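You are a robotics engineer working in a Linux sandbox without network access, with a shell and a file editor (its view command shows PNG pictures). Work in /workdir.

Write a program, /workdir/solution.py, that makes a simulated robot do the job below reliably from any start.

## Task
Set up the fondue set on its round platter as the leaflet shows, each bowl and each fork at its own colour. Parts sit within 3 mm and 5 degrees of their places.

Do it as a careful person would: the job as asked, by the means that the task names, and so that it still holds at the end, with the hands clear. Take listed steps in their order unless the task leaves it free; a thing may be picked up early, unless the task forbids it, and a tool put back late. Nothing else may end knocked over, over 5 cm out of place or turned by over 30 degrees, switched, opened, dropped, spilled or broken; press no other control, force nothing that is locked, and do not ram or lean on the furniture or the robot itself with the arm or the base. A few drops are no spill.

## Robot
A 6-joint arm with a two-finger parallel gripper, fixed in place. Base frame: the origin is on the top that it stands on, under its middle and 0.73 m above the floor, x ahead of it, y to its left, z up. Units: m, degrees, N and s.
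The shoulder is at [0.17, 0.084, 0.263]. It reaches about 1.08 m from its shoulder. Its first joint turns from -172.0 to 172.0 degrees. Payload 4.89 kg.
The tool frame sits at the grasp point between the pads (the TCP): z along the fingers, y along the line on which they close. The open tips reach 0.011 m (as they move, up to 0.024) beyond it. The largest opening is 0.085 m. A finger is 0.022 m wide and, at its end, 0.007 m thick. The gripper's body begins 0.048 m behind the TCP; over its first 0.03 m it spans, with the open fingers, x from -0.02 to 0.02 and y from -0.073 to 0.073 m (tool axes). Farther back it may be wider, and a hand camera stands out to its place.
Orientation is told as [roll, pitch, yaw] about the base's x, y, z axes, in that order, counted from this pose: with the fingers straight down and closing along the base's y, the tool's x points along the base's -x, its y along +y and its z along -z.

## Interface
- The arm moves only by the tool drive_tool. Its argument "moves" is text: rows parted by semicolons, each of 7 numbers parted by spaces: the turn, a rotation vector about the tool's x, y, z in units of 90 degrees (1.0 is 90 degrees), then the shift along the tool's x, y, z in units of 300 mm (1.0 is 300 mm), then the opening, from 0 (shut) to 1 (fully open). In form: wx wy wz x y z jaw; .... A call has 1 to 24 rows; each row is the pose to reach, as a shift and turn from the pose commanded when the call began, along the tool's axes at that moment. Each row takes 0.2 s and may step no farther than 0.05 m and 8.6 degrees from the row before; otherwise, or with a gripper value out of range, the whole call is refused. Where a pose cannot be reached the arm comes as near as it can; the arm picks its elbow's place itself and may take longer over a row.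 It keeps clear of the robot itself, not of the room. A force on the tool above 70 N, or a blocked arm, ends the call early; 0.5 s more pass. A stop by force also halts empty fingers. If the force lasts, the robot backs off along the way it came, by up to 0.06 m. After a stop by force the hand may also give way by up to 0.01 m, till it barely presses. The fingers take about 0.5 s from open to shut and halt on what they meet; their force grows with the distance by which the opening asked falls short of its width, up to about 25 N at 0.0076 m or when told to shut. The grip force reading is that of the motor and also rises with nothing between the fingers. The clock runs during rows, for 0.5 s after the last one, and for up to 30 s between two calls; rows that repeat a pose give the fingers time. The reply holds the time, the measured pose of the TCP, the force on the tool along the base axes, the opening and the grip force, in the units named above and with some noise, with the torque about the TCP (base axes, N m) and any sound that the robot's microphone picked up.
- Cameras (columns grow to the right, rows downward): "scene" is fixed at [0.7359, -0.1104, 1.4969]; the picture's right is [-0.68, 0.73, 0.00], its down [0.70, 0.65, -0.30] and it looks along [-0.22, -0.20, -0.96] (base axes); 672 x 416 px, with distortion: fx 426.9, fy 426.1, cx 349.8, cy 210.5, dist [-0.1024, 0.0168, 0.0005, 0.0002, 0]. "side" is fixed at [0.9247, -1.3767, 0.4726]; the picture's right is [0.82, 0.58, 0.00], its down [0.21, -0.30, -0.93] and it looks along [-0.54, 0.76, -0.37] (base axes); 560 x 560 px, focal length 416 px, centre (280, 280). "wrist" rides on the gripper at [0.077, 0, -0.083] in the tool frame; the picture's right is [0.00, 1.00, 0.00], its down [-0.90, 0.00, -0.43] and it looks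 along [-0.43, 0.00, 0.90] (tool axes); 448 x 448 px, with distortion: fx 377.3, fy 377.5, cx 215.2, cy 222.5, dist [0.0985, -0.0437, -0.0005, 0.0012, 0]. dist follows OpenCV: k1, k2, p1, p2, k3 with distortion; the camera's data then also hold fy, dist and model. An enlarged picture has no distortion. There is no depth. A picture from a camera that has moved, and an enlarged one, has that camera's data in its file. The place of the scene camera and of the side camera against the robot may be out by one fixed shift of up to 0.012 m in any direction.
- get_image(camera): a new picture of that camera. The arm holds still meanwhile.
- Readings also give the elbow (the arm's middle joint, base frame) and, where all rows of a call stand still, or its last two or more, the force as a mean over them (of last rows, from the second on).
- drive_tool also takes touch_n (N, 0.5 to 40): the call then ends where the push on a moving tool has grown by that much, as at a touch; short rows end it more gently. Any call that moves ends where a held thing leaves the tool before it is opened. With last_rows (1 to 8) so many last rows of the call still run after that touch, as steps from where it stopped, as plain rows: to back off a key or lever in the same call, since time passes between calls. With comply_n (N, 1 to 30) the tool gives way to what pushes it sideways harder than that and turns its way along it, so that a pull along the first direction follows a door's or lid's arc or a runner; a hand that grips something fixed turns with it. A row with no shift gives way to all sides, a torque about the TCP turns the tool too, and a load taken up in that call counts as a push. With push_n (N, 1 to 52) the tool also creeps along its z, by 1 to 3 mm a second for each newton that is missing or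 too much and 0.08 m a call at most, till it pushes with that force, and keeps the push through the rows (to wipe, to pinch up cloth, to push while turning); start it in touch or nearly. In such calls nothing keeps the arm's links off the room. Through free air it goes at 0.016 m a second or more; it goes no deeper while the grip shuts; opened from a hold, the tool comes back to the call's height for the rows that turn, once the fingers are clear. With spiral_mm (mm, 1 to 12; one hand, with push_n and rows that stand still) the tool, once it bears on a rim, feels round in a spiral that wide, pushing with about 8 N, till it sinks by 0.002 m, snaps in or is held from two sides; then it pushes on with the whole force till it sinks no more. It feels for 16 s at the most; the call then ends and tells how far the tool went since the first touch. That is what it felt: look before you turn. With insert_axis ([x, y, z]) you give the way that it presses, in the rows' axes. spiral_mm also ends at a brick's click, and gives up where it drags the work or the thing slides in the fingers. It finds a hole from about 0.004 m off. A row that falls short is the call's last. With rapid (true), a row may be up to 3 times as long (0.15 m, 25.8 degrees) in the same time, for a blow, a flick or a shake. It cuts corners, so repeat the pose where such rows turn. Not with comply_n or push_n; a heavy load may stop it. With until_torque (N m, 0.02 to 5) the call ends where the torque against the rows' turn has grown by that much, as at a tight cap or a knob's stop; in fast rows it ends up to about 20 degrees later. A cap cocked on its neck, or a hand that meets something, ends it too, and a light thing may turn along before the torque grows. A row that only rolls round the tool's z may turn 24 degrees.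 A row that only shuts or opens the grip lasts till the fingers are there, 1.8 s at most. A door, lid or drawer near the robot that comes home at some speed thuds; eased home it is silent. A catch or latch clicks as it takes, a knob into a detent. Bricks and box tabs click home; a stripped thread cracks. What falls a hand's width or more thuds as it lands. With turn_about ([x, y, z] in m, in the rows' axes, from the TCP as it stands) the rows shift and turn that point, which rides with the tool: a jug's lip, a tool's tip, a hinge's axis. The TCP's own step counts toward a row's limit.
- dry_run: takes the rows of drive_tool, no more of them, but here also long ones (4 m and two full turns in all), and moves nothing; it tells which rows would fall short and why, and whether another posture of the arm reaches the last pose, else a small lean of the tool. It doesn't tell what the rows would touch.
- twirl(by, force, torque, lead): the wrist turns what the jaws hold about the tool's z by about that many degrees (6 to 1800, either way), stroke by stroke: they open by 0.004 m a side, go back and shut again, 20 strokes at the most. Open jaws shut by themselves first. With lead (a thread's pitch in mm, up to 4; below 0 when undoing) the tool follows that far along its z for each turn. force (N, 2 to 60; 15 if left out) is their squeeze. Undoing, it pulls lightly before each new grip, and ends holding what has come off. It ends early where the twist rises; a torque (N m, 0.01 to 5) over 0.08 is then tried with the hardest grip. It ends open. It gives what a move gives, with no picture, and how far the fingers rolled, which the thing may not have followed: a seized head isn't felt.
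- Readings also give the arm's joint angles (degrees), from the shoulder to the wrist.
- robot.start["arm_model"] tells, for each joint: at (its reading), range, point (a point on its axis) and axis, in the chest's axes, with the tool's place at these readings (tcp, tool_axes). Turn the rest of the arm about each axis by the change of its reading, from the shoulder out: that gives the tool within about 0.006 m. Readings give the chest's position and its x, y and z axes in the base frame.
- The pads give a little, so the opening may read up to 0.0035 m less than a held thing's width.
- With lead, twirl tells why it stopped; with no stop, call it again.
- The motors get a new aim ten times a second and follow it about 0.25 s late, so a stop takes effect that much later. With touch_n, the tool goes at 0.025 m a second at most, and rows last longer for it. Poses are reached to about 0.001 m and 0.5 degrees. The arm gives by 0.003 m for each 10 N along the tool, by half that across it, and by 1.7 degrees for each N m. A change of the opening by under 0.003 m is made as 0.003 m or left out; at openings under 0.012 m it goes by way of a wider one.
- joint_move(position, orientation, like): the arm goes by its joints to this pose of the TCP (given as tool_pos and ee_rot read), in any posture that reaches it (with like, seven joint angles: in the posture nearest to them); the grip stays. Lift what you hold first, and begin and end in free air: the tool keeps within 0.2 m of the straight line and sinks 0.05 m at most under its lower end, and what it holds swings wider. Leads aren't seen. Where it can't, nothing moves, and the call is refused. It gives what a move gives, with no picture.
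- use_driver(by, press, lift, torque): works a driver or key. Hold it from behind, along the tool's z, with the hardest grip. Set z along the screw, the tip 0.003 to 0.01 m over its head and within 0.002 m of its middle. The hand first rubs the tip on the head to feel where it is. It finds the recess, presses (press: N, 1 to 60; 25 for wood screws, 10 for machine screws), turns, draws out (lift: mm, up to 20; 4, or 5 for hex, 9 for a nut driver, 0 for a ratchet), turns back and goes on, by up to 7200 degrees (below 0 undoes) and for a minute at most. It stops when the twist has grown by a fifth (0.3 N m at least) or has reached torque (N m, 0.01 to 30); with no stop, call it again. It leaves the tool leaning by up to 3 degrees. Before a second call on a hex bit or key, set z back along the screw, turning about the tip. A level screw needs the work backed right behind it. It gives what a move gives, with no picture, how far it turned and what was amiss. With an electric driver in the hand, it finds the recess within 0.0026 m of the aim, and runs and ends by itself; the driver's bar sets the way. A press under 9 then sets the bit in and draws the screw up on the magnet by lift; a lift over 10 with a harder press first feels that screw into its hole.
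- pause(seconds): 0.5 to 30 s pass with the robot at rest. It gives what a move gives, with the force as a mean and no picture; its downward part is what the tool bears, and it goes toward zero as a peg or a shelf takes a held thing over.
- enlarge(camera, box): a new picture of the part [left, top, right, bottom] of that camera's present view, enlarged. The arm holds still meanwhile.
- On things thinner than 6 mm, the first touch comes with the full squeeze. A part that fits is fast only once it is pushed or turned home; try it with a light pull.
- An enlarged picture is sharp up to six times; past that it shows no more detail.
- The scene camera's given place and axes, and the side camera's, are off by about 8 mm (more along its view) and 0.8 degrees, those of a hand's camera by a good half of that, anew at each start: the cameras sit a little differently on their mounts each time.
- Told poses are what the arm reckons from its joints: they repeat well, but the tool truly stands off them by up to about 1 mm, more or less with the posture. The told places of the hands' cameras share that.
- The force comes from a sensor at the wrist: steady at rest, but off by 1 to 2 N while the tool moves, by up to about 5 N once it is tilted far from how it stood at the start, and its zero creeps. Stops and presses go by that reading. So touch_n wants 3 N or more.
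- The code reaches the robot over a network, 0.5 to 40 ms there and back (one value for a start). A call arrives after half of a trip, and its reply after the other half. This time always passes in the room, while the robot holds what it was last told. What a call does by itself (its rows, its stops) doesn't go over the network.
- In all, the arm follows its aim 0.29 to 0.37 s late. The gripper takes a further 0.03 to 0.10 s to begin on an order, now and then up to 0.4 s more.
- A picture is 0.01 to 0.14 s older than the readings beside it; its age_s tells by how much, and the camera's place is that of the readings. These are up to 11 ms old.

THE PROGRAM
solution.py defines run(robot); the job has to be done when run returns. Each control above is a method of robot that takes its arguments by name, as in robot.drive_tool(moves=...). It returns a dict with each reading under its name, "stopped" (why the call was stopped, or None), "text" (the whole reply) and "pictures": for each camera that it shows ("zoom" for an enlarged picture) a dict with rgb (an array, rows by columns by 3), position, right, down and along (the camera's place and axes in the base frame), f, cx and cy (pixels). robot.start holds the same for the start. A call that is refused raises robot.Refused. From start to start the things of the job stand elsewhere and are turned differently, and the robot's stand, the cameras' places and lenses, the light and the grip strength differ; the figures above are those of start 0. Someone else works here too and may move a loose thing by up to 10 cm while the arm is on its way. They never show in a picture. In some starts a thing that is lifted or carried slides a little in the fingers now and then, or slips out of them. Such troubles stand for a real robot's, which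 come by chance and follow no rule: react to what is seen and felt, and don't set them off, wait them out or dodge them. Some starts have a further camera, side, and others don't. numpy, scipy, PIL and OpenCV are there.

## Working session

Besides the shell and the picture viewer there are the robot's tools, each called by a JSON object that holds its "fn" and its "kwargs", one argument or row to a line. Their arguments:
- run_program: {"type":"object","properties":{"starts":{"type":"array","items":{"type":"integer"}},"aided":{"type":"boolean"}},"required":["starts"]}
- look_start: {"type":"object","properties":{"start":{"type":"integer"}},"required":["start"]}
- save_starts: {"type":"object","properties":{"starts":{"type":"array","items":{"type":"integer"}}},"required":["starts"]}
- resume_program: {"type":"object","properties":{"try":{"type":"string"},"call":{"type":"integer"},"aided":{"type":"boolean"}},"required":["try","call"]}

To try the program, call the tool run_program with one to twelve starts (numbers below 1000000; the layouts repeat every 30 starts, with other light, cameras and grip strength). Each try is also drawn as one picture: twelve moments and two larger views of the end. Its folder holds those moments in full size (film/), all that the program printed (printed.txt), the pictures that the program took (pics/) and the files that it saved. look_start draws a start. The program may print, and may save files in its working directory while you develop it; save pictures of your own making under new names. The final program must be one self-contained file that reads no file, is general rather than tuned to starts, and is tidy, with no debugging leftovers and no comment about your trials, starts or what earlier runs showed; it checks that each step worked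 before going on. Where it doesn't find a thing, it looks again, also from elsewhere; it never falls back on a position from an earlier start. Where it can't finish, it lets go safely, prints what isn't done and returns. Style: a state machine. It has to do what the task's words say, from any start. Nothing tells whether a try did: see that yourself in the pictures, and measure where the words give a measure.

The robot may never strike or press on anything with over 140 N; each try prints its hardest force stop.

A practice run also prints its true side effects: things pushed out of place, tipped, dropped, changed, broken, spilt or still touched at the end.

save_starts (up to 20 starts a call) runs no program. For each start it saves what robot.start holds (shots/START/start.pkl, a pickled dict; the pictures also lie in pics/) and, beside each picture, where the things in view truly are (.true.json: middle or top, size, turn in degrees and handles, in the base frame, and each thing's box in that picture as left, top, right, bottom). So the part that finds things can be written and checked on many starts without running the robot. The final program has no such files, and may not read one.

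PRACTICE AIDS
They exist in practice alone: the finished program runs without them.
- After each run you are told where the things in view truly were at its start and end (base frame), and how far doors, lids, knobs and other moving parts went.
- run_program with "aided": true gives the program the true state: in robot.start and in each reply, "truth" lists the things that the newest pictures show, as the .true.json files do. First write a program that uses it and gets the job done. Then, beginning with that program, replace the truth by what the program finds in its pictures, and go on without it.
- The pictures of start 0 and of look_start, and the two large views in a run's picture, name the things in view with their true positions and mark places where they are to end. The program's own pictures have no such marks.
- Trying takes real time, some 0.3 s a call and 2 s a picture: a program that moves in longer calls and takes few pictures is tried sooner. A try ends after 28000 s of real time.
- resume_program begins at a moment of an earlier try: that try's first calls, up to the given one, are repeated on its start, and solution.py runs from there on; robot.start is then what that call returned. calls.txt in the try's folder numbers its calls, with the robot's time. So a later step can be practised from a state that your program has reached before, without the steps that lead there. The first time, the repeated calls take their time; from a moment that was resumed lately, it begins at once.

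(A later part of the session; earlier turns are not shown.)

```bash
cd /workdir; sed -n 400,781p src/h_task.py
```

```text
    def pick_leaning_fork(self, parts):
        """Settles on a fork that leaves no room for a finger beside it, and on a grip across the rack."""
        scene = self.scene
        leaning = [(part, slot) for part in parts for slot in scene.slots()
                   if part.kind == "fork" and tilt_of(part.pose) > 1 and norm(part.position - slot[:3, 3]) < 0.01]
        if not leaning:
            return False
        self.part, self.spot = max(leaning, key=lambda entry: tilt_of(entry[0].pose) - entry[0].tries)
        self.part.tries += 1
        self.turn = yaw_of(self.part.pose) - yaw_of(self.spot)
        grips = (spun(yaw - self.turn) @ next(grips_for("fork"))[0] for yaw in (90, -90))
        self.grip = max(grips, key=lambda grip: scene.space(self.part).arm_room(self.part.pose @ grip))
        return True

    def pull_needed(self):
        return self.rack_goal - self.scene.rack.position[0]

    def neighbours(self, parts):
        return [other for other in self.scene.parts if not other.placed and other.kind != "fork" and any(
            other is not part and norm((other.position - part.position)[:2]) < EXTENT[part.kind] + 0.05
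            for part in parts)]

    def strays(self):
        """The parts that the tray would shove along rather than carry."""
        back, found = inverse(self.scene.rack.pose), []
        for part in self.scene.known(self.scene.platter, *self.scene.borne_by(self.scene.rack), self.scene.rack):
            x, y, _ = apply(back, part.position)
            radius = SOLIDS[part.kind][0][2]
            if not part.placed and 0 < x < TRAY[1] + self.pull_needed() + radius + 0.01 and abs(y) < TRAY[3] + radius:
                found.append(part)
        return found

    # -------------------------------------------------------------- making room for the shoulder

    def at_rack(self, ahead, height):
        return self.scene.rack.pose @ hand_pose((ahead, 0, height), 0, HOOK_LEAN)

    def pull_rack(self):
        """Hooks the finger tips over the rack, between the forks, and draws it ahead with its tray."""
        arm, rack = self.arm, self.scene.rack
        self.travel(self.at_rack(0.10, 0.14))
        arm.set_opening(0.052)
        self.confirm(rack, [self.picture()])
        arm.move(self.at_rack(0.05, 0.094), rest=0)
        if arm.feel(self.at_rack(-0.014, 0.094), 6, 0.005):
            raise Setback("the fingers met something above the rack")
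        if not arm.feel(self.at_rack(-0.014, 0.07)) or abs(arm.aim[2, 3] - 0.081) > 0.006:
            raise Setback("the fingers did not come down on the rack")
        distance, ahead = self.pull_needed() + 0.003, rack.pose[:3, 0]
        arm.shift((distance + 0.008) * ahead, step=0.004)
        self.pulled += distance
        self.scene.put(rack, shifted(rack.pose, distance * ahead))
        arm.shift(0.012 * UP, step=0.01)
        arm.shift(0.09 * ahead + 0.02 * UP)
        self.doubt(self.tray, 0.22)
        return State.SURVEY

    def return_rack(self):
        """Pushes the rack and its tray back to where they stood."""
        arm, rack = self.arm, self.scene.rack
        self.part = self.grip = None
        if self.pulled < 0.015:
            return State.FINISH
        views = self.look(self.tray, 0.4, [0])
        if not (self.scene.follow(rack, views) or self.scene.search(rack, views, rack.position, 0.15, LIKELY)):
            raise Setback("the rack does not show")
        before, back = rack.position.copy(), -rack.pose[:3, 0]
        self.travel(self.at_rack(0.09, 0.10))
        arm.set_opening(0.07)
        arm.move(self.at_rack(0.055, 0.05), step=0.02, rest=0)
        arm.feel(self.at_rack(0.02, 0.05))
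        start = arm.aim[:3, 3]
        arm.feel(shifted(arm.aim, (self.pulled + 0.002) * back), 20, 0.005)
        self.scene.put(rack, shifted(rack.pose, arm.aim[:3, 3] - start))
        arm.shift(-0.05 * back + 0.03 * UP)
        self.scene.follow(rack, self.look(self.tray, 0.4, [0]), (0.012,))
        self.pulled -= (rack.position - before) @ back
        if self.pulled > 0.03:
            raise Setback("the rack did not go all the way back")
        return State.FINISH

    # -------------------------------------------------------------- setting one part

    def approach(self):
        """Brings the open fingers over the part, following it if it has moved."""
        part, scene = self.part, self.scene
        opening, views = GRIPS[part.kind][1], []
        if part.kind in LARGE:
            views = self.look_from_two_sides(part, 0.36)
            self.confirm(part, views)
        for _ in range(3):
            self.grip = choose_grip(scene.space(part), part, self.goal, self.arm.aim)[1]
            if self.grip is None:
                raise Setback(f"there is no room to take hold of the {part.name}")
            planned = part.pose @ self.grip
            self.travel(backed_off(planned, APPROACH))
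            self.arm.set_opening(opening)
            views = self.part_views = self.watch(part, views)
            pose = part.pose @ self.grip
            if norm((pose - planned)[:3, 3]) < 0.008 and room_to_work(scene.space(part), pose, opening, 0.07) > -0.001:
                return State.GRASP
        raise Setback(f"the {part.name} keeps showing somewhere else")

    def grasp(self):
        """Goes in by touch and shuts the fingers on the part."""
        part, arm = self.part, self.arm
        pose = part.pose @ self.grip
        arm.move(backed_off(pose, 0.04), step=0.02, rest=0)
        if arm.feel(pose, 5, 0.005):
            raise Setback(f"the fingers met something on their way to the {part.name}")
        view = self.picture() if part.kind == "fork" else self.watch(part, self.part_views)[-1]
        if norm((part.pose @ self.grip - pose)[:3, 3]) > 0.004:
            raise Setback(f"the {part.name} is not between the fingers")
        self.shut_fingers()
        self.origin, self.setbacks_in_hold, self.platter_misses = part.pose, 0, 0
        self.in_hand, part.is_set, self.inspected = inverse(view.tool) @ part.pose, False, False
        return State.LIFT

    def lift(self):
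        """Lifts the part clear and makes sure that it has come along."""
        self.arm.shift((0.075 if self.part.kind == "fork" else 0.045) * UP, step=0.015)
        self.check_hold()
        return State.CARRY

    def shows_platter(self, views):
        """Whether the pictures tell of the platter: not if the held part hides it or has kept spoiling its match."""
        return self.platter_misses < 3 and self.scene.is_in_sight(self.scene.platter, views)

    def has_platter_stayed(self, views):
        """Follows the platter, if the pictures tell of it."""
        is_missed = self.shows_platter(views) and not self.scene.follow(self.scene.platter, views, (0.0025, 0.008))
        self.platter_misses += is_missed
        return not is_missed

    def look_back_at_platter(self):
        """Finds the platter from a place where the held part does not hide it; tells whether it has stayed."""
        scene, before, across = self.scene, self.scene.platter.position, self.arm.aim[:3, 0]
        views = self.look(before + 0.05 * UP, 0.45, [azimuth(-across)], np.degrees(np.arcsin(across[2])))
        if not (scene.follow(scene.platter, views) or scene.search(scene.platter, views, before, 0.13, LIKELY)):
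            raise Setback("the platter does not show")
        return norm(scene.platter.position - before) < 0.005

    def carry(self):
        """Brings the part over its goal and makes sure that the goal is still there."""
        part, scene, has_stayed = self.part, self.scene, False
        self.check_hold()
        for _ in range(4):
            self.turn = choose_release(scene.space(part), part.kind, self.in_hand, self.goal, self.arm.aim)[1]
            if self.turn is None and self.spot is None:
                self.spot = self.origin
                return State.CARRY
            self.turn = self.turn or 0
            self.travel(shifted(self.setting_pose(), 0.08 * UP))
            views = self.check_hold()
            if self.spot is not None or ((has_stayed or self.shows_platter(views)) and self.has_platter_stayed(views)):
                return State.INSERT if part.kind == "fork" else State.LOWER
            has_stayed = self.look_back_at_platter()
        raise Setback("the platter keeps showing somewhere else")

    def line_up(self, height):
        """Brings the held part to the height over its goal; tells whether the goal has stayed where it was."""
        for _ in range(4):
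            self.arm.move(shifted(self.setting_pose(), height * UP), step=0.02)
            is_fork_at_tube = self.part.kind == "fork" and self.spot is None
            views = self.check_hold(SURE) if is_fork_at_tube else self.check_hold()
            if self.spot is None and not self.has_platter_stayed(views):
                return False
            if norm(shifted(self.setting_pose(), height * UP)[:3, 3] - self.arm.aim[:3, 3]) < 0.003:
                break
        return True

    def lower(self):
        """Sets the part down by touch, and tries again if it stops too high or aside."""
        arm, part = self.arm, self.part
        for allowed in (0.003, 0.009, 0.009):
            if not self.line_up(0.016):
                arm.shift(0.06 * UP)
                return State.CARRY
            target = self.setting_pose()
            arm.move(shifted(target, 0.013 * UP), rest=1)
            touched = arm.feel(shifted(target, -0.012 * UP))
            views = self.check_hold()
            if self.spot is not None and touched:
                return State.RELEASE
            stayed = self.has_platter_stayed(views)
            sideways, high = self.errors(part)[:2]
            if touched and stayed and sideways < 0.004 and high < allowed:
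                return State.RELEASE
            arm.shift(0.016 * UP, step=0.008)
            self.check_hold()
        raise Setback(f"the {part.name} does not go down into its place")

    def insert(self):
        """Feeds the fork into its tube, or back into its slot."""
        arm = self.arm
        for aside in (0, 0, 0.0015, -0.0015):
            if not self.line_up(0.067):
                arm.shift(0.04 * UP)
                return State.CARRY
            self.grip, self.straightenings, self.to_wall = inverse(self.part.pose) @ arm.aim, 0, 1.2 * AT_WALL
            target = self.set_pose @ frame((0, aside, 0)) @ self.grip
            arm.move(shifted(target, 0.066 * UP), rest=1)
            arm.feel(shifted(target, 0.004 * UP))
            if arm.aim[2, 3] < target[2, 3] + 0.008 and self.stand_fork():
                return State.RELEASE
            arm.shift((target[2, 3] + 0.067 - arm.aim[2, 3]) * UP, step=0.01)
            self.check_hold()
        raise Setback(f"the {self.part.name} does not go into its tube")

    def stand_fork(self):
        """Brings the fork to the wall of its tube and lowers it; tells whether it met the floor."""
        arm = self.arm
        target = self.set_pose @ (frame(self.to_wall) if self.spot is None else frame()) @ self.grip
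        arm.move(shifted(target, (arm.aim[2, 3] - target[2, 3]) * UP), step=0.002, turn=1)
        return arm.feel(shifted(arm.aim, -0.012 * UP), step=0.0015)

    def release(self):
        """Lets go and backs off."""
        if self.spot is None or self.part.kind == "fork":
            self.part.pose = self.set_pose
        self.arm.set_opening(GRIPS[self.part.kind][1])
        self.in_hand = None
        self.arm.move(backed_off(self.arm.aim, APPROACH), step=0.02)
        return State.CHECK

    def is_plainly_well(self, views):
        part, scene = self.part, self.scene
        if part.kind in (*LARGE, "fork") or not scene.follow(part, views):
            return False
        return self.spot is not None or (scene.follow(scene.platter, views) and self.sits_well(part, 0))

    def check(self):
        """Looks at the part from where the hand is, and from two more places unless all is plainly well."""
        part, set_at = self.part, self.part.pose
        views = [] if part.kind in (*LARGE, "fork") else [self.picture()]
        if not self.is_plainly_well(views):
            part.pose = set_at
            views += self.look_from_two_sides(part, 0.3)
            if self.spot is None:
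                self.confirm(self.scene.platter, views)
            self.confirm(part, views)
        if self.given_up:
            return State.RETURN_RACK
        if self.spot is not None:
            return State.CHOOSE
        leeway = (part.tries - 1) / 3
        if part.kind == "fork":
            leeway = min(leeway + self.straightenings / 18, 0.8)
            if self.straightenings < MOST_STRAIGHTENINGS and not self.sits_well(part, leeway):
                self.correct_way_to_wall()
                return State.STRAIGHTEN if self.errors(part)[0] < 0.02 else State.CHOOSE
            part.set_with = (self.turn, self.grip) if self.may_stay(part, leeway) else None
        part.is_set, part.objections = self.may_stay(part, leeway), 0
        if part.kind == "pot" and not part.placed and (self.errors(part) < [0.002, 0.003, 3, 8]).all():
            return State.TURN_POT
        return State.CHOOSE

    def correct_way_to_wall(self):
        """Settles where to hold the fork's cap next: a little against the last miss, unless the fork fell."""
        miss = apply(inverse(self.set_pose), self.part.top) * [1, 1, 0] - AT_WALL
        is_telling = self.straightenings > 0 and norm(miss) < 0.003
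        self.to_wall = AT_WALL - is_telling * np.clip(0.6 * miss, -0.0005, 0.0005)

    def take_in_place(self):
        """Goes in by touch to a part that only has to be put right, and shuts the fingers on it."""
        pose, self.inspected = self.part.pose @ self.grip, False
        self.travel(backed_off(pose, APPROACH))
        self.arm.set_opening(GRIPS[self.part.kind][1])
        if self.arm.feel(pose, 5, 0.005):
            raise Setback(f"the fingers met something on their way to the {self.part.name}")
        self.shut_fingers()

    def straighten(self):
        """Takes a fork that leans in its tube or slot by the cap and stands it up again."""
        self.straightenings += 1
        self.take_in_place()
        self.arm.shift(0.004 * UP, step=0.002)
        self.stand_fork()
        return State.RELEASE

    def turn_pot(self):
        """Shuts the fingers about the place where the handle should be, which turns the pot on its stand."""
        arm, opening = self.arm, 0.066
        self.part.tries += 1
        grip = hand_pose(apply(POT_HANDLE, 0.06 * UP) + 0.012 * UP, 180)
        self.travel(backed_off(self.goal @ grip, APPROACH))
        arm.set_opening(opening)
        self.confirm(self.scene.platter, [self.picture()])
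        if arm.feel(self.goal @ grip, 5, 0.005):
            raise Setback("the fingers met something on their way to the pot's handle")
        arm.set_opening(0.021)
        arm.set_opening(opening)
        arm.move(backed_off(arm.aim, APPROACH), step=0.02)
        self.part.pose = self.set_pose
        return State.CHECK

    def turn_ring(self):
        """Takes hold of the ring where it lies and turns it back into its place."""
        ring, self.inspected = self.part, False
        ring.tries += 1
        self.grip = choose_grip(self.scene.space(ring), ring, self.goal, self.arm.aim)[1]
        if self.grip is None:
            raise Setback("there is no room to take hold of the ring")
        self.take_in_place()
        turned = ring.pose @ spun(-self.turn_off(ring))
        self.arm.move(turned @ self.grip, turn=2)
        self.turn = yaw_of(turned) - yaw_of(self.goal)
        return State.RELEASE

    # -------------------------------------------------------------- after a setback, and at the end

    def inspect(self):
        """Looks closely at the ring and each fork again, since they may get jolted, and has all the rest surveyed."""
        scene, (ring,), self.inspected = self.scene, self.scene.of_kind("ring"), True
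        self.doubt(scene.platter.position, 0.15)
        views = self.look_from_two_sides(ring, 0.3)
        if scene.follow(scene.platter, views) and scene.follow(ring, views):
            scene.follow_holes(ring, views)
            self.review(ring)
            if abs(self.turn_off(ring)) > 3 and not ring.objections and ring.tries < MOST_TRIES - 2:
                self.part = ring
                return State.TURN_RING
        for fork in scene.of_kind("fork"):
            views = self.look_from_two_sides(fork, 0.3)
            if scene.follow(scene.platter, views) and scene.follow(fork, views):
                fork.is_set = self.may_stay(fork, 0.6 + (fork.tries - 1) / 3)
        return State.SURVEY

    def recover(self):
        """Gets the hand clear, then goes on with what it still holds or looks at the things again."""
        arm, part, scene = self.arm, self.part, self.scene
        arm.move()
        if self.is_holding():
            self.setbacks_in_hold += 1
            if self.setbacks_in_hold < 6 and self.setbacks < MOST_SETBACKS + 2:
                if self.setbacks_in_hold >= (3 if part.kind == "fork" else 2) or self.given_up:
                    self.spot = self.origin
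                    part.failed_grips.append((self.origin @ self.grip)[:3, :3])
                self.rise(0.03)
                return State.CARRY
            arm.feel(shifted(arm.aim, -arm.aim[2, 3] * UP))
        if self.in_hand is not None:
            below = middle_of(part.kind, arm.pose @ self.in_hand) * [1, 1, 0]
            part.pose = spun(yaw_of(arm.pose @ self.in_hand), below + scene.level_under(below) * UP)
            self.in_hand = None
        elif self.grip is not None:
            part.failed_grips.append((part.pose @ self.grip)[:3, :3])
        self.grip = None
        if part:
            part.in_doubt = True
            arm.set_opening(GRIPS[part.kind][1])
        self.withdraw()
        if scene.rack.pose is None or not self.rack_views:
            return State.FINISH if self.given_up else State.FIND_RACK
        if scene.platter.pose is None or len(self.platter_views) < 6:
            return State.FINISH if self.given_up else State.FIND_PLATTER
        self.doubt(arm.aim[:3, 3], 0.2)
        return State.RETURN_RACK if self.given_up else State.SURVEY

    def finish(self):
        """Lets go of what is still held, clears the hand and tells what is not done."""
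        try:
            if self.in_hand is not None:
                self.arm.feel(shifted(self.arm.aim, -self.arm.aim[2, 3] * UP))
                self.arm.set_opening(GRIPS[self.part.kind][1])
            self.withdraw()
        except (Setback, self.robot.Refused) as setback:
            print(f"The hand could not be drawn back: {setback}")
        undone = [f"the {part.name} is not in its place" for part in self.scene.parts if not part.placed]
        undone += [f"the {fork.name} leans in its tube" for fork in self.scene.of_kind("fork")
                   if fork.placed and not self.sits_well(fork, 1)]
        undone += ["the ring is turned from its place" for ring in self.scene.of_kind("ring")
                   if ring.placed and abs(self.turn_off(ring)) > 5]
        if self.pulled > 0.03:
            undone.append("the forks' rack is not back where it stood")
        print("Not done: " + "; ".join(undone) if undone else "The fondue set is set up.")
        return State.DONE


def run(robot):
    Job(robot).run()
```

```bash
cd /workdir; cat src/g_scene.py; cat src/b_parts.py
```

```text
# ------------------------------------------------------------------ what is known of the table

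SURE, LIKELY = 0.52, 0.40


def levelled(kind, pose):
    """The upright pose that has its top where the given one has."""
    return spun(yaw_of(pose), top_of(kind, pose) - HEIGHT[kind] * UP)


def slid(pose, tool, x, z, roll, pitch):
    """A held part's pose after a shift along and a turn about the tool's axes."""
    return tool @ frame((x, 0, z), rotation([roll, pitch, 0])) @ inverse(tool) @ pose


def swung(pose, pivot, end, place):
    """A fork's pose after a swing about one point of its axis that brings another, its end, toward a place."""
    turn = rotation(swing(apply(pose, end) - apply(pose, pivot), place - apply(pose, pivot)))
    return frame(apply(pose, pivot), turn @ pose[:3, :3]) @ frame(-pivot)


def is_glossy(kind, pose, views):
    """Whether the inside shows sharp glints, as a glazed bowl does and the burner's wadding does not."""
    top, glints = top_of(kind, pose), []
    inside = np.vstack([circle(r, int(r / 0.0004) + 1, top - 0.004 * UP) for r in np.arange(0, 0.019, 0.002)])
    for view in views:
        pixels, seen = view.sight(inside)
        if seen.mean() > 0.8:
            grey, scale = view.rgb.astype(np.float32).mean(2), view.scale(top)
            fine, coarse = (cv2.GaussianBlur(grey, (0, 0), size * scale) for size in (0.0007, 0.002))
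            detail = view.sample(fine - coarse, pixels[seen])
            glints.append(detail.max() / (np.median(abs(detail)) + 1e-6))
    return bool(glints) and np.mean(glints) > 10


def is_bare_table(spot, radius, views):
    around = np.vstack([circle(radius, 24, spot), spot])
    shares = [view.sample(view.colour("table"), pixels).mean() / 255
              for view in views for pixels, seen in [view.sight(around)] if seen.all()]
    return bool(shares) and np.median(shares) > 0.9


class Scene:
    """The things on the table, and how they are found and followed in pictures."""

    def __init__(self):
        self.platter, self.rack = Thing("platter"), Thing("rack")
        self.steps = [[Thing("burner")], [Thing("top")], [Thing("bowl", colour) for colour in SEAT_ANGLE],
                      [Thing("stand")], [Thing("pot")], [Thing("ring")],
                      [Thing("fork", colour) for colour in TUBE_ANGLE]]
        self.parts = [part for step in self.steps for part in step]
        self.things = [self.platter, self.rack, *self.parts]
        self.leaflet, self.table_edge = np.zeros((0, 4)), np.inf

    def of_kind(self, *kinds):
        return [part for part in self.parts if part.kind in kinds]

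    def known(self, *skip):
        return [thing for thing in self.things if thing.pose is not None and thing not in skip]

    def space(self, *skip):
        return Space(np.vstack([self.leaflet] + [thing.balls() for thing in self.known(*skip)]))

    def others(self, thing, pose):
        """What may hide the thing at that pose: not something in doubt that was last seen in the same place."""
        return [(other.kind, other.pose) for other in self.known(thing)
                if not other.in_doubt or norm(other.middle - middle_of(thing.kind, pose)) > 0.04]

    def goal(self, part):
        return self.platter.pose @ part.place_on_platter()

    def slots(self):
        return [self.rack.pose @ spun(90, (0, slot, TRAY_TOP)) for slot in SLOTS]

    def shape(self, thing):
        if thing is not self.platter:
            return SHAPES[thing.kind]
        return platter_shape(tuple(bowl.colour for bowl in self.of_kind("bowl") if not bowl.placed),
                             not self.parts[0].placed)

    def tray_margin(self, point):
        """How far within the tray's edges the point lies."""
        x, y, _ = apply(inverse(self.rack.pose), point)
        return min(x - TRAY[0], TRAY[1] - x, y - TRAY[2], TRAY[3] - y)

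    def is_over_platter(self, point):
        return self.platter.pose is not None and norm((point - self.platter.position)[:2]) < 0.14

    def level_under(self, point):
        """The height of what bears a part there; off the platter and tray, between the table's and a mat's."""
        if self.is_over_platter(point):
            return PLATTER_TOP
        return TRAY_TOP if self.tray_margin(point) > 0 else 0.003

    def borne_by(self, thing):
        if thing is self.platter:
            return [part for part in self.parts if part.placed]
        if thing is self.rack and thing.pose is not None:
            return [part for part in self.known(thing, self.platter) if self.tray_margin(part.position) > 0.008]
        return []

    def put(self, thing, pose):
        """Notes a thing's pose; what it bears goes along with it."""
        for part in self.borne_by(thing):
            part.pose = pose @ inverse(thing.pose) @ part.pose
        thing.pose, thing.in_doubt, thing.looks = pose, False, 0

    def rate(self, thing, pose, views):
        """How well the pictures bear the pose out (0 to 1), and how much of the thing they show."""
        shape, others = self.shape(thing), self.others(thing, pose)
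        clear, share = match(shape, pose, views, others)
        return clear * min(1.0, 0.4 + colour_share(shape, thing.colour, pose, views, others)), share

    def examine(self, thing, guess, views, reach, any_yaw=False):
        """The thing's pose near the guess: upright, unless leaning clearly suits the pictures better."""
        kind, shape, others = thing.kind, self.shape(thing), self.others(thing, guess)

        def fitted(pose, spread, reach):
            return fit(shape, pose, views, spread, reach, others, frame(top_of(kind, pose)))

        def fitted_leaning(pose):
            return fitted(fitted(pose, lean, 0.005), lean, 0.0025)

        def clearness(pose):
            return match(shape, pose, views, others)[0]

        def evidence(pose):
            clear, share = match(shape, pose, views, others)
            return (clear - 0.35) * share

        def with_best_yaw(pose, spread):
            yaws = range(0, SYMMETRY[kind], 3) if any_yaw else range(-14, 15, 2) if kind == "pot" else ()
            return fitted(max((pose @ spun(yaw) for yaw in yaws), key=evidence), spread, 0.0025) if yaws else pose

        if kind in ("platter", "rack", "leaflet"):
            flat = spun(yaw_of(guess), guess[:3, 3] * [1, 1, 0])
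            return fitted(flat, [reach / 2, reach / 2, 3e-4, 0.02, 0.02, 300 * reach], reach)
        if kind == "fork":
            middle, cap = 0.05 * UP, FORK_LENGTH * UP
            places = sweep(SHAPES["cap"], thing.colour, [guess], views, 0.012 + reach, 0.001)[:3]
            poses = [guess] + [swung(guess, middle, cap, apply(place, cap)) for place in places]
            return max((fit(shape, pose, views, [0.0015, 0.0015, 0.001, 1, 1, 0.01], 0.0025, others, pose @ frame(cap))
                        for pose in poses), key=lambda pose: self.rate(thing, pose, views)[0])
        is_near = max(view.scale(guess[:3, 3]) for view in views) > 1300
        depth = 0.004 if is_near or kind in LARGE else 0.001
        level, lean = [reach, reach, depth, 0.1, 0.1, 3], [0.004, 0.004, depth, 8, 8, 3]
        pose = with_best_yaw(fitted(levelled(kind, guess), level, reach), level)
        if self.tray_margin(pose[:3, 3]) > 0.03 and clearness(pose) > 0.55:
            return pose
        leaning = fitted_leaning(guess if tilt_of(guess) > 2 else pose)
        if kind in LARGE and tilt_of(guess) > 2:
            as_before = fitted(guess, [0.002, 0.002, 0.001, 1, 1, 1], 0.0025)
            if clearness(as_before) > max(clearness(pose), clearness(leaning)) - 0.03 and not any_yaw:
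                return as_before
        if is_near and kind not in LARGE and 0.4 < clearness(leaning) < 0.72:
            middle = frame(HEIGHT[kind] / 2 * UP)
            tips = (middle @ frame(axes=rotation(polar(16, way))) @ inverse(middle) for way in (0, 90, 180, 270))
            leaning = max(leaning, *(fitted_leaning(pose @ tip) for tip in tips), key=clearness)
        if tilt_of(leaning) > 2:
            leaning = with_best_yaw(leaning, lean)
        gain = 0.025 if kind in LARGE or (is_near and kind != "burner") else 0.09
        return leaning if tilt_of(leaning) > 2 and clearness(leaning) > clearness(pose) + gain else pose

    def is_bare_seat(self, thing, pose, views):
        """Whether what looks like the thing is rather one of the platter's seats, with nothing in it."""
        seats = [self.platter.pose @ frame(polar(SEAT_CIRCLE, angle)) for angle in SEAT_ANGLE.values()]
        needed = max(0.65, match(SHAPES[thing.kind], pose, views, self.others(thing, pose))[0] - 0.08)
        return any(norm((seat[:3, 3] - middle_of(thing.kind, pose))[:2]) < 0.025
                   and match(SHAPES["seat"], seat, views)[0] > needed for seat in seats)

    def is_possible(self, thing, pose, views):
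        """Whether the thing can be there: not sunk into what bears it, nor mistaken for something else."""
        middle = middle_of(thing.kind, pose)
        on_platter = thing in self.parts and self.is_over_platter(middle)
        if min(pose[2, 3], top_of(thing.kind, pose)[2]) < PLATTER_TOP * on_platter - 0.007:
            return False
        if on_platter and thing.kind in ("bowl", "burner") and self.is_bare_seat(thing, pose, views):
            return False
        return all(norm(middle - other.middle) > 0.012 for other in self.known(thing)
                   if not other.in_doubt and {other.kind, thing.kind} != {"stand", "top"})

    def shows(self, thing, share):
        return share > (0.06 if thing is self.platter else 0.2)

    def is_in_sight(self, thing, views):
        return self.shows(thing, 0.8 * self.rate(thing, thing.pose, views)[1])

    def follow(self, thing, views, reaches=(0.0035, 0.008)):
        """Tells whether the pictures show the thing near where it was, and notes its pose."""
        for reach in reaches:
            pose = self.examine(thing, thing.pose, views, reach)
            rating, share = self.rate(thing, pose, views)
            if rating > LIKELY and self.shows(thing, share) and self.is_possible(thing, pose, views):
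                self.put(thing, pose)
                return True
        return False

    def follow_holes(self, ring, views):
        """Notes how the ring is turned, if the pictures plainly show its holes."""
        others = self.others(ring, ring.pose)
        clear, turn = max((match(SHAPES["holes"], ring.pose @ spun(turn), views, others)[0], turn)
                          for turn in np.arange(-30, 30, 0.5))
        if clear > SURE:
            ring.pose = ring.pose @ spun(turn)

    def sightings(self, thing, views, centre, span):
        """Places around the centre where the pictures show the thing, as (rating, pose), best first."""
        turn = dict(platter=6, rack=4, pot=12, stand=30, ring=20, top=15).get(thing.kind, 360)
        level = 0.0 if thing.kind in ("platter", "rack") else self.level_under(centre)
        guesses = [spun(yaw, (*centre[:2], level)) for yaw in range(0, SYMMETRY[thing.kind] or 360, turn)]
        least_share, tried, found = dict(pot=0.8, bowl=0.6, burner=0.6).get(thing.kind, 0.3), [], []
        for guess in sweep(self.shape(thing), thing.colour, guesses, views, span, 0.004):
            if len(tried) < 7 and all(norm(guess - other) > 0.012 for other in tried) and (
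                    sum(norm(guess[:3, 3] - other[:3, 3]) < 0.03 for other in tried) < 3):
                tried.append(guess)
                if thing in self.parts:
                    guess = shifted(guess, (self.level_under(guess[:3, 3]) - level) * UP)
                pose = self.examine(thing, guess, views, 0.008, any_yaw=True)
                rating, share = self.rate(thing, pose, views)
                if share > least_share and self.is_possible(thing, pose, views):
                    found.append((rating, pose))
        return sorted(found, key=lambda entry: -entry[0])

    def search(self, thing, views, centre, span, needed=SURE):
        """Tells whether the pictures show the thing around the centre, and notes its pose."""
        for rating, pose in self.sightings(thing, views, centre, span):
            is_pale = thing.name in ("burner", "white bowl")
            if rating > needed and not (is_pale and is_glossy(thing.kind, pose, views) != (thing.kind == "bowl")):
                self.put(thing, pose)
                return True
        return False

    def search_rack(self, views):
        """Tells by their caps which fork stands in which slot."""
        forks, shape = self.of_kind("fork"), SHAPES["fork"]
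        table = []
        for slot in self.slots():
            poses = [slot @ frame(axes=rotation([lean, 0, 0])) for lean in np.arange(-3, 3.1, 1)]
            pose = max(poses, key=lambda pose: match(shape, pose, views)[0])
            table.append((pose, [colour_share(shape, fork.colour, pose, views) for fork in forks]))
        for slot, index in zip(*linear_sum_assignment([shares for _, shares in table], maximize=True)):
            self.put(forks[index], table[slot][0])

    def search_leaflet(self, views):
        """Looks for the leaflet, which faces the platter from somewhere; tells whether it was plain to see."""
        leaflet, best = Thing("leaflet"), SURE
        guesses = [spun(yaw, self.platter.position - polar(0.22, yaw)) for yaw in range(0, 360, 3)]
        for guess in sweep(SHAPES["leaflet"], None, guesses, views, 0.2, 0.008)[:30]:
            leaflet.pose = self.examine(leaflet, guess, views, 0.012)
            rating = self.rate(leaflet, leaflet.pose, views)[0]
            if rating > best:
                best, self.leaflet = rating, leaflet.balls()
        return best > 0.7

    def search_edge(self, views):
        """Notes how far ahead of the platter the pictures show the table."""
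        spots = (self.platter.position + [ahead, aside, 0]
                 for ahead, aside in itertools.product(np.arange(0.15, 0.4, 0.01), (-0.08, 0, 0.08)))
        self.table_edge = max((spot[0] + 0.005 for spot in spots if is_bare_table(spot, 0.005, views)), default=np.inf)

    def free_spots(self, part, views):
        """Places on the bare table around the platter that are out of the tray's way, the nearest first."""
        space, spots = self.space(part), []
        for distance, bearing in itertools.product((0.2, 0.23, 0.26, 0.3), range(0, 360, 6)):
            spot = self.platter.position + polar(distance, bearing)
            if abs(apply(inverse(self.rack.pose), spot)[1]) < TRAY[3] + EXTENT[part.kind] or (
                    load_distance(SOLIDS[part.kind], space.points - spot) - space.radii).min() < 0.022:
                continue
            if is_bare_table(spot, SOLIDS[part.kind][0][2] + 0.012, views):
                spots.append(spot)
        return [spun(yaw_of(part.pose), spot) for spot in sorted(spots, key=lambda spot: norm(spot - part.position))]

    def calibrate(self, camera, views):
        """Fits the camera's place on its mount to views of the platter, and its colours to the white seat."""
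        self.platter.pose = fit(self.shape(self.platter), self.platter.pose, views, [0.01, 0.01, 1e-4, 0.01, 0.01, 2],
                                0.012, camera=camera)
        seat = apply(self.platter.pose, circle(0.012, 12, polar(SEAT_CIRCLE, SEAT_ANGLE["white"], 0.024)))
        whites = np.vstack([view.sample(view.rgb, view.project(seat))[view.sight(seat)[1]] for view in views])
        whites = sorted(whites[whites.min(1) > 0.7 * whites.max(1)].tolist(), key=sum)
        if len(whites) >= 12:
            white = np.median(whites[:len(whites) // 3], 0)
            camera.balance = white.mean() / white
            for view in views:
                view.maps.clear()

    def in_hand(self, part, view):
        """The held part's pose near the one expected, and how well the picture bears it out."""
        shape, tool, others = SHAPES[part.kind], view.tool, self.others(part, part.pose)

        def clearest(poses):
            return max(poses, key=lambda pose: match(shape, pose, [view])[0])

        if part.kind == "pot":
            rolled = (slid(part.pose, tool, 0, 0, roll, 0) for roll in range(-9, 10, 3))
            found = [clearest(fit(shape, pose, [view], [0.002, 0.002, 0.002, 2, 2, 1.5], 0.0035, (), tool)
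                              for pose in rolled)]
        else:
            found = [part.pose] + [fit(shape, part.pose, [view], spread, reach, others, tool) for spread, reach in (
                ([0.001, 0.001, 0.001, 0.5, 1, 0.7], 0.0025), ([0.004, 0.002, 0.005, 2, 6, 3], 0.008))]
        if part.kind == "stand":
            found[1] = clearest(fit(shape, part.pose @ spun(yaw), [view], [0.001, 0.001, 0.003, 0.5, 1, 0.7], 0.0025,
                                    others, tool) for yaw in (0, -2, 2, -4, 4, -6, 6))
        ratings = [self.rate(part, pose, [view])[0] - doubt for pose, doubt in zip(found, (0, 0.02, 0.09))]
        return found[np.argmax(ratings)], max(ratings)

    def fork_in_hand(self, fork, view, tip):
        """The same for a fork: its handle tells how deep it sits, a close-up of its tip how it has swung."""
        handle, tines, held = SHAPES["handle"], SHAPES["tines"], 0.22 * UP
        found = [fit(handle, fork.pose @ frame(-depth * UP), [view], [0.001, 0.001, 0.002, 0.01, 1, 0.01], 0.0025, (),
                     view.tool) for depth in (0, 0.004, 0.008, 0.012)]
        pose = found[np.argmax(np.array([match(handle, pose, [view])[0] for pose in found]) + [0.15, 0, 0, 0])]
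        flat = pose @ spun(azimuth(pose[:3, :3].T @ view.tool[:3, 1]))
        places = sweep(tines, None, [flat @ spun(yaw) for yaw in range(-30, 31, 15)], [tip], 0.018, 0.0004)[:4]
        found = [fit(SHAPES["fork"], swung(frame(pose[:3, 3], place[:3, :3]), held, 0 * UP, place[:3, 3]), [view, tip],
                     [0.0005, 0.0005, 0.0005, 0.3, 0.3, 8], 0.0012, (), view.tool) for place in places]
        return max(((pose, match(tines, pose, [tip])[0]) for pose in found), key=lambda entry: entry[1])

    def search_hand(self, part, view):
        """The pose of a held part that has slid farther in the fingers."""
        shape = SHAPES[part.kind]
        if part.kind == "fork":
            poses = (slid(part.pose, view.tool, 0, 0, 0, pitch) for pitch in np.arange(-20, 20, 0.25))
            return max(poses, key=lambda pose: match(shape, pose, [view])[0])
        if part.kind in ("stand", "pot"):
            slides = itertools.product((0,), (0, 0.008), range(-30, 31, 10), range(-16, 17, 8))
        else:
            slides = itertools.product((-0.006, 0, 0.006), (0, 0.006, 0.012), (0,), range(-24, 25, 8))
        poses = (fit(shape, slid(part.pose, view.tool, *slide), [view], [0.003, 0.001, 0.003, 2, 4, 3], 0.005, (),
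                     view.tool) for slide in slides)
        return max(poses, key=lambda pose: self.rate(part, pose, [view])[0])


# ------------------------------------------------------------------ the set, as the leaflet shows it

SEAT_ANGLE = dict(red=90, purple=150, white=210, blue=270, yellow=30, green=330)
TUBE_ANGLE = dict(red=60, purple=120, white=180, blue=240, yellow=0, green=300)
LEG_ANGLES = (0, 120, 240)
SEAT_CIRCLE, TUBE_CIRCLE, LEG_CIRCLE = 0.1077, 0.1257, 0.059
PLATTER_TOP, TUBE_TOP = 0.022, 0.082
RACK_TOP, TRAY_TOP, FORK_LENGTH = 0.068, 0.008, 0.230
SLOTS = np.linspace(-0.1, 0.1, 6)
TRAY = (-0.035, 0.234, -0.154, 0.154)
LARGE = ("stand", "pot", "ring")


def on_leaflet(aside, up):
    """A point of the leaflet, a board that slopes back from its foot."""
    return np.array([-up / 2, aside, up * np.sqrt(0.75)])


def upright(radius, bottom, top, at=(0, 0, 0)):
    return np.array(at) + bottom * UP, np.array(at) + top * UP, radius


# Rough solids for keeping clear: cylinders given by both ends and the radius.
SOLIDS = dict(
    burner=[upright(0.029, 0, 0.030)],
    top=[upright(0.030, 0, 0.009), upright(0.016, 0.009, 0.023)],
    bowl=[upright(0.029, 0, 0.036)],
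    stand=[upright(0.066, 0.078, 0.088)] + [upright(0.004, 0, 0.08, polar(LEG_CIRCLE, a)) for a in LEG_ANGLES],
    pot=[upright(0.070, 0, 0.068), upright(0.064, 0.068, 0.085),
         (polar(0.07, 0, 0.0565), polar(0.16, 0, 0.0565), 0.012)],
    ring=[upright(0.064, 0, 0.014), upright(0.028, 0.014, 0.028)],
    fork=[upright(0.004, 0, 0.14), upright(0.0065, 0.14, FORK_LENGTH)],
    platter=[upright(0.145, 0.015, 0.024)]
    + [upright(0.0075, 0.02, TUBE_TOP, polar(TUBE_CIRCLE, a)) for a in TUBE_ANGLE.values()],
    rack=[(np.array([x, -0.124, z]), np.array([x, 0.124, z]), 0.009) for x in (-0.009, 0.009)
          for z in (0.02, 0.04, 0.06)],
    leaflet=[(on_leaflet(-0.215, up), on_leaflet(0.215, up), 0.006) for up in np.linspace(0, 0.3, 11)]
    + [upright(0.006, 0, on_leaflet(aside, up)[2], on_leaflet(aside, up) * [1, 1, 0])
       for aside in (-0.21, 0.21) for up in np.linspace(0.05, 0.3, 6)],
)
# Smallest turn about its axis that leaves a part looking the same (0: any turn does).
SYMMETRY = dict(burner=0, top=45, bowl=0, stand=120, pot=360, ring=60, fork=0, platter=360, rack=360, leaflet=360)
HEIGHT = dict(burner=0.030, top=0.023, bowl=0.036, stand=0.088, pot=0.085, ring=0.028, fork=FORK_LENGTH,
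              platter=PLATTER_TOP, rack=RACK_TOP, leaflet=0.0)


def outline(solids):
    """Balls (x, y, z, radius) that trace the surface of a set of cylinders."""
    balls = []
    for start, end, radius in solids:
        count, inset = int(norm(end - start) / 0.014) + 2, 0.6 * radius * unit(end - start)
        if radius <= 0.012:
            balls += [[*level, radius] for level in np.linspace(start + inset, end - inset, count)]
            continue
        levels = np.linspace(start, end, count)
        rings = [(level, radius) for level in levels] + [(end, r) for r in np.arange(0.01, radius - 0.01, 0.025)]
        for level, r in rings:
            balls += [[*point, 0.001] for point in circle(r, int(r / 0.0022) + 6, level)]
    return np.array(balls)


OUTLINES = {kind: outline(solids) for kind, solids in SOLIDS.items()}
EXTENT = {kind: norm(balls[:, :3], axis=1).max() + 0.012 for kind, balls in OUTLINES.items()}


def top_of(kind, pose):
    return apply(pose, HEIGHT[kind] * UP)


def middle_of(kind, pose):
    return apply(pose, HEIGHT[kind] / 2 * UP)


class Thing:
    """A loose thing and where it was last seen."""

    def __init__(self, kind, colour=None):
        self.kind, self.colour = kind, colour
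        self.name = f"{colour} {kind}" if colour else kind
        self.pose = None
        self.is_set, self.in_doubt = False, True
        self.looks = self.tries = self.objections = 0
        self.failed_grips, self.set_with = [], None

    @property
    def placed(self):
        """Whether it was set in its place and has not since shown out of it twice running."""
        return self.is_set and self.objections < 2

    @property
    def position(self):
        return self.pose[:3, 3]

    @property
    def middle(self):
        return middle_of(self.kind, self.pose)

    @property
    def top(self):
        return top_of(self.kind, self.pose)

    def balls(self):
        balls = OUTLINES[self.kind]
        return np.c_[apply(self.pose, balls[:, :3]), balls[:, 3]]

    def place_on_platter(self):
        """The thing's goal in the platter's frame."""
        if self.kind == "bowl":
            return frame(polar(SEAT_CIRCLE, SEAT_ANGLE[self.colour], PLATTER_TOP))
        if self.kind == "fork":
            return frame(polar(TUBE_CIRCLE, TUBE_ANGLE[self.colour], PLATTER_TOP))
        height = dict(burner=0.0, top=0.0235, stand=0.0, pot=0.0805, ring=0.159)[self.kind]
        return spun(SEAT_ANGLE["green"] if self.kind == "pot" else 0, (PLATTER_TOP + height) * UP)
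```

```bash
cd /workdir; cat runs/049_start248/printed.txt; ls runs/049_start248/pics | tail -30; cat tmp/y248.py; cat tmp/chk.py; cat tmp/chk2.py; tail -20 runs/049_start248/calls.txt | cut -c1-160
```

```text
CHECK yellow bowl [0.    0.    0.006 0.   ] False
CHOOSE yellow bowl [0.0014 0.0008 0.0047 0.    ] True
181_wrist.json
181_wrist.png
184_wrist.json
184_wrist.png
186_wrist.json
186_wrist.png
189_wrist.json
189_wrist.png
191_wrist.json
191_wrist.png
193_wrist.json
193_wrist.png
195_wrist.json
195_wrist.png
198_wrist.json
198_wrist.png
200_wrist.json
200_wrist.png
203_wrist.json
203_wrist.png
206_wrist.json
206_wrist.png
208_wrist.json
208_wrist.png
210_wrist.json
210_wrist.png
213_wrist.json
213_wrist.png
215_wrist.json
215_wrist.png
exec(open('dev/data.py').read())
import json
MOUNT=told_pose(dict(position=[0.077,0,-0.083],right=[0,1,0],down=[-.9,0,-.43],along=[-.43,0,.9]))
def setup(d,x,y,yaw):
    num=lambda f:int(f.split('/')[-1].split('_')[0])
    files=sorted(glob.glob(d+'/pics/*_wrist.json'),key=num); cam=Camera(MOUNT)
    P=[json.load(open(x)) for x in files]
    V=lambda i,gap=.07: View({**P[i],'rgb':cv2.imread(files[i][:-4]+'png')[...,::-1]},gap,cam)
    S=Scene(); end=spun(yaw,(x,y,0)); S.rack.pose=spun(0,(.3,0,0))
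    early=[V(i,.085) for i in range(4,11)]
    S.search(S.platter,early[:1],end[:3,3],.15,LIKELY) or S.search(S.platter,early[1:2],end[:3,3],.15,LIKELY)
    early=[v for v in early if S.rate(S.platter,S.platter.pose,[v])[1]>.5]
    S.calibrate(cam,early); return S,cam,P,V,[num(f) for f in files],end
if __name__=='__main__':
    S,cam,P,V,num,end=setup('runs/047_start248',.2485,-.483,92)
    b=[p for p in S.parts if p.name=='yellow bowl'][0]; g=S.goal(b); ims=[];lab=[]
    for i,p in enumerate(P):
        r=middle_of('bowl',g)-p['position']; a=np.array(p['along'])
        if r@a<.42 and norm(r-(r@a)*a)<.42*(r@a) and num[i]>120:
            v=V(i); c=v.project(middle_of('bowl',g)); h=int(.05*v.scale(g[:3,3]))
            ims.append(cv2.resize(cv2.getRectSubPix(v.rgb,(2*h,2*h),tuple(map(float,c))),(220,220),interpolation=cv2.INTER_CUBIC)); lab.append(f'{num[i]} i{i}')
    print(len(ims),lab); mont(ims[:40],'tmp/a.png',8,1,lab[:40])
exec(open('tmp/y248.py').read().split("if __name__")[0])
run=sys.argv[1]; out=[]
for l in open(f'tmp/m{run}.txt'):
    f=[np.array(x.split(),float) for x in l.split('|')]; s=int(f[0][0])
    try: S,cam,P,V,num,end=setup(f'runs/{run}_start{s}',f[1][0]/1e3,-f[1][1]/1e3,f[1][2])
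    except Exception as e: print(s,'setup',e); continue
    first=S.platter.pose; T=[told_pose(p)@inverse(MOUNT) for p in P]; row=[]
    def err(p):
        g=S.goal(p); o=(p.middle-middle_of(p.kind,g))*1e3
        return norm(o[:2]),o[2],tilt_of(p.pose),wrap(yaw_of(p.pose)-yaw_of(g),SYMMETRY[p.kind] or 360)
    for i in range(len(T)-1):
        d=inverse(T[i])@T[i+1]
        if norm(d[:3,3]-[0,0,-.06])<.004 and np.trace(d[:3,:3])>2.99:
            for plat in (end,first):
                S.platter.pose=plat
                c=[p for p in S.parts if p.kind in('burner','top','bowl') and not p.is_set and norm((S.goal(p)-T[i])[:2,3])<.02 and T[i][2,3]<.1]
                if c: break
            if not c: continue
            p=c[0]
            for q in S.parts:
                if q.is_set: q.pose=S.goal(q)
            v=[V(i+1,GRIPS[p.kind][1])]; p.pose=S.goal(p); ok=S.follow(p,v); okp=S.follow(S.platter,v); e=err(p)
            p.is_set=True; row.append(f"{p.name[:3]}{'' if ok and okp else '!'} {e[0]:.1f}/{e[1]:.1f}/{e[2]:.0f}"+(f'/{e[3]:.1f}' if p.kind=='top' else '')); out.append((s,p.name,i+1,ok and okp,*e))
    S.platter.pose=end
    for p in S.parts:
        if p.kind!='fork': p.pose=S.goal(p); p.is_set=True; p.in_doubt=False
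    ring=S.of_kind('ring')[0]
    idx=[i for i in range(len(T)-2) if norm(T[i][:3,3]-ring.top)<.03]
    if idx:
        v=[V(idx[-1]+k,.072) for k in (1,2)]; okp=S.follow(S.platter,v); ring.pose=S.goal(ring); ok=S.follow(ring,v); e=err(ring)
        best=max((fit(SHAPES['ring'],ring.pose@spun(y),v,[.001,.001,.001,.1,.1,2],.0025) for y in range(-12,13,3)),key=lambda q:match(SHAPES['ring'],q,v)[0])
        tr=wrap(f[6][2]-f[1][2],60); b=wrap(yaw_of(best)-yaw_of(S.platter.pose),60)
        row.append(f"RING{'' if ok and okp else '!'} {e[0]:.1f}/{e[1]:.1f}/{e[2]:.0f}/{e[3]:.1f} best {b:.1f} truth {tr:.0f}"); out.append((s,'ring',idx[-1]+1,ok and okp,*e))
    print(s,' | '.join(row),flush=True)
pickle.dump(out,open(f'tmp/chk{run}.pkl','wb'))
exec(open('tmp/y248.py').read().split("if __name__")[0])
run=sys.argv[1]
def turn_of(S,ring,v):
    shape,oth=SHAPES['ring'],S.others(ring,ring.pose); g=spun(yaw_of(S.platter.pose),ring.position)
    holes=Shape(rims=[(0.0034,0,ALL,spun(a)@frame([0.043,0,0.0123],rotation([0,14,0]))) for a in range(0,360,60)],covers=shape.covers)
    r={y:match(holes,ring.pose@spun(y-wrap(yaw_of(ring.pose)-yaw_of(g),60)),v,oth)[0] for y in np.arange(-30,30,.5)}
    b=max(r,key=r.get); return b,r[b],r[0],max(m for y,m in r.items() if abs(y-b)>3)
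for l in open(f'tmp/m{run}.txt'):
    f=[np.array(x.split(),float) for x in l.split('|')]; s=int(f[0][0])
    S,cam,P,V,num,end=setup(f'runs/{run}_start{s}',f[1][0]/1e3,-f[1][1]/1e3,f[1][2])
    T=[told_pose(p)@inverse(MOUNT) for p in P]; S.platter.pose=end
    for p in S.parts:
        if p.kind!='fork': p.pose=S.goal(p); p.is_set=True; p.in_doubt=False
    ring=S.of_kind('ring')[0]
    idx=[i for i in range(len(T)-2) if norm(T[i][:3,3]-ring.top)<.03]
    sets=[[idx[-1]+1,idx[-1]+2]]+([[255,273],[208,240]] if s==246 else [])
    for k in sets:
        v=[V(i,.072 if k is sets[0] else .025) for i in k]; S.follow(S.platter,v); ring.pose=S.goal(ring); ok=S.follow(ring,v)
        print(s,k,ok,'turn %.1f match %.2f at0 %.2f elsewhere %.2f'%turn_of(S,ring,v),flush=True)
    if s==248:
        b=[p for p in S.parts if p.name=='yellow bowl'][0]
        for p in S.parts:
            if p.kind in LARGE: p.pose=None; p.is_set=False
        for k in ([57,70,78],[57,102,103],[57,78,115],[57,70,102]):
            v=[V(i,.07) for i in k]; S.follow(S.platter,v); b.pose=S.goal(b); ok=S.follow(b,v); print('  bowl',k,ok,(b.middle-middle_of('bowl',S.goal(b)))*1e3,'tilt %.1f'%tilt_of(b.pose))
166 291.7 s get_image
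167 294.6 s drive_tool
168 294.7 s get_image
169 299.4 s drive_tool
170 299.4 s get_image
171 302.4 s drive_tool
172 302.4 s get_image
173 308.0 s drive_tool
174 310.1 s drive_tool
175 310.1 s get_image
176 341.1 s drive_tool
177 341.1 s get_image
178 344.2 s drive_tool
179 344.2 s get_image
180 358.9 s drive_tool
181 358.9 s get_image
182 363.2 s drive_tool
183 363.2 s get_image
184 366.6 s drive_tool
185 366.6 s get_image
```

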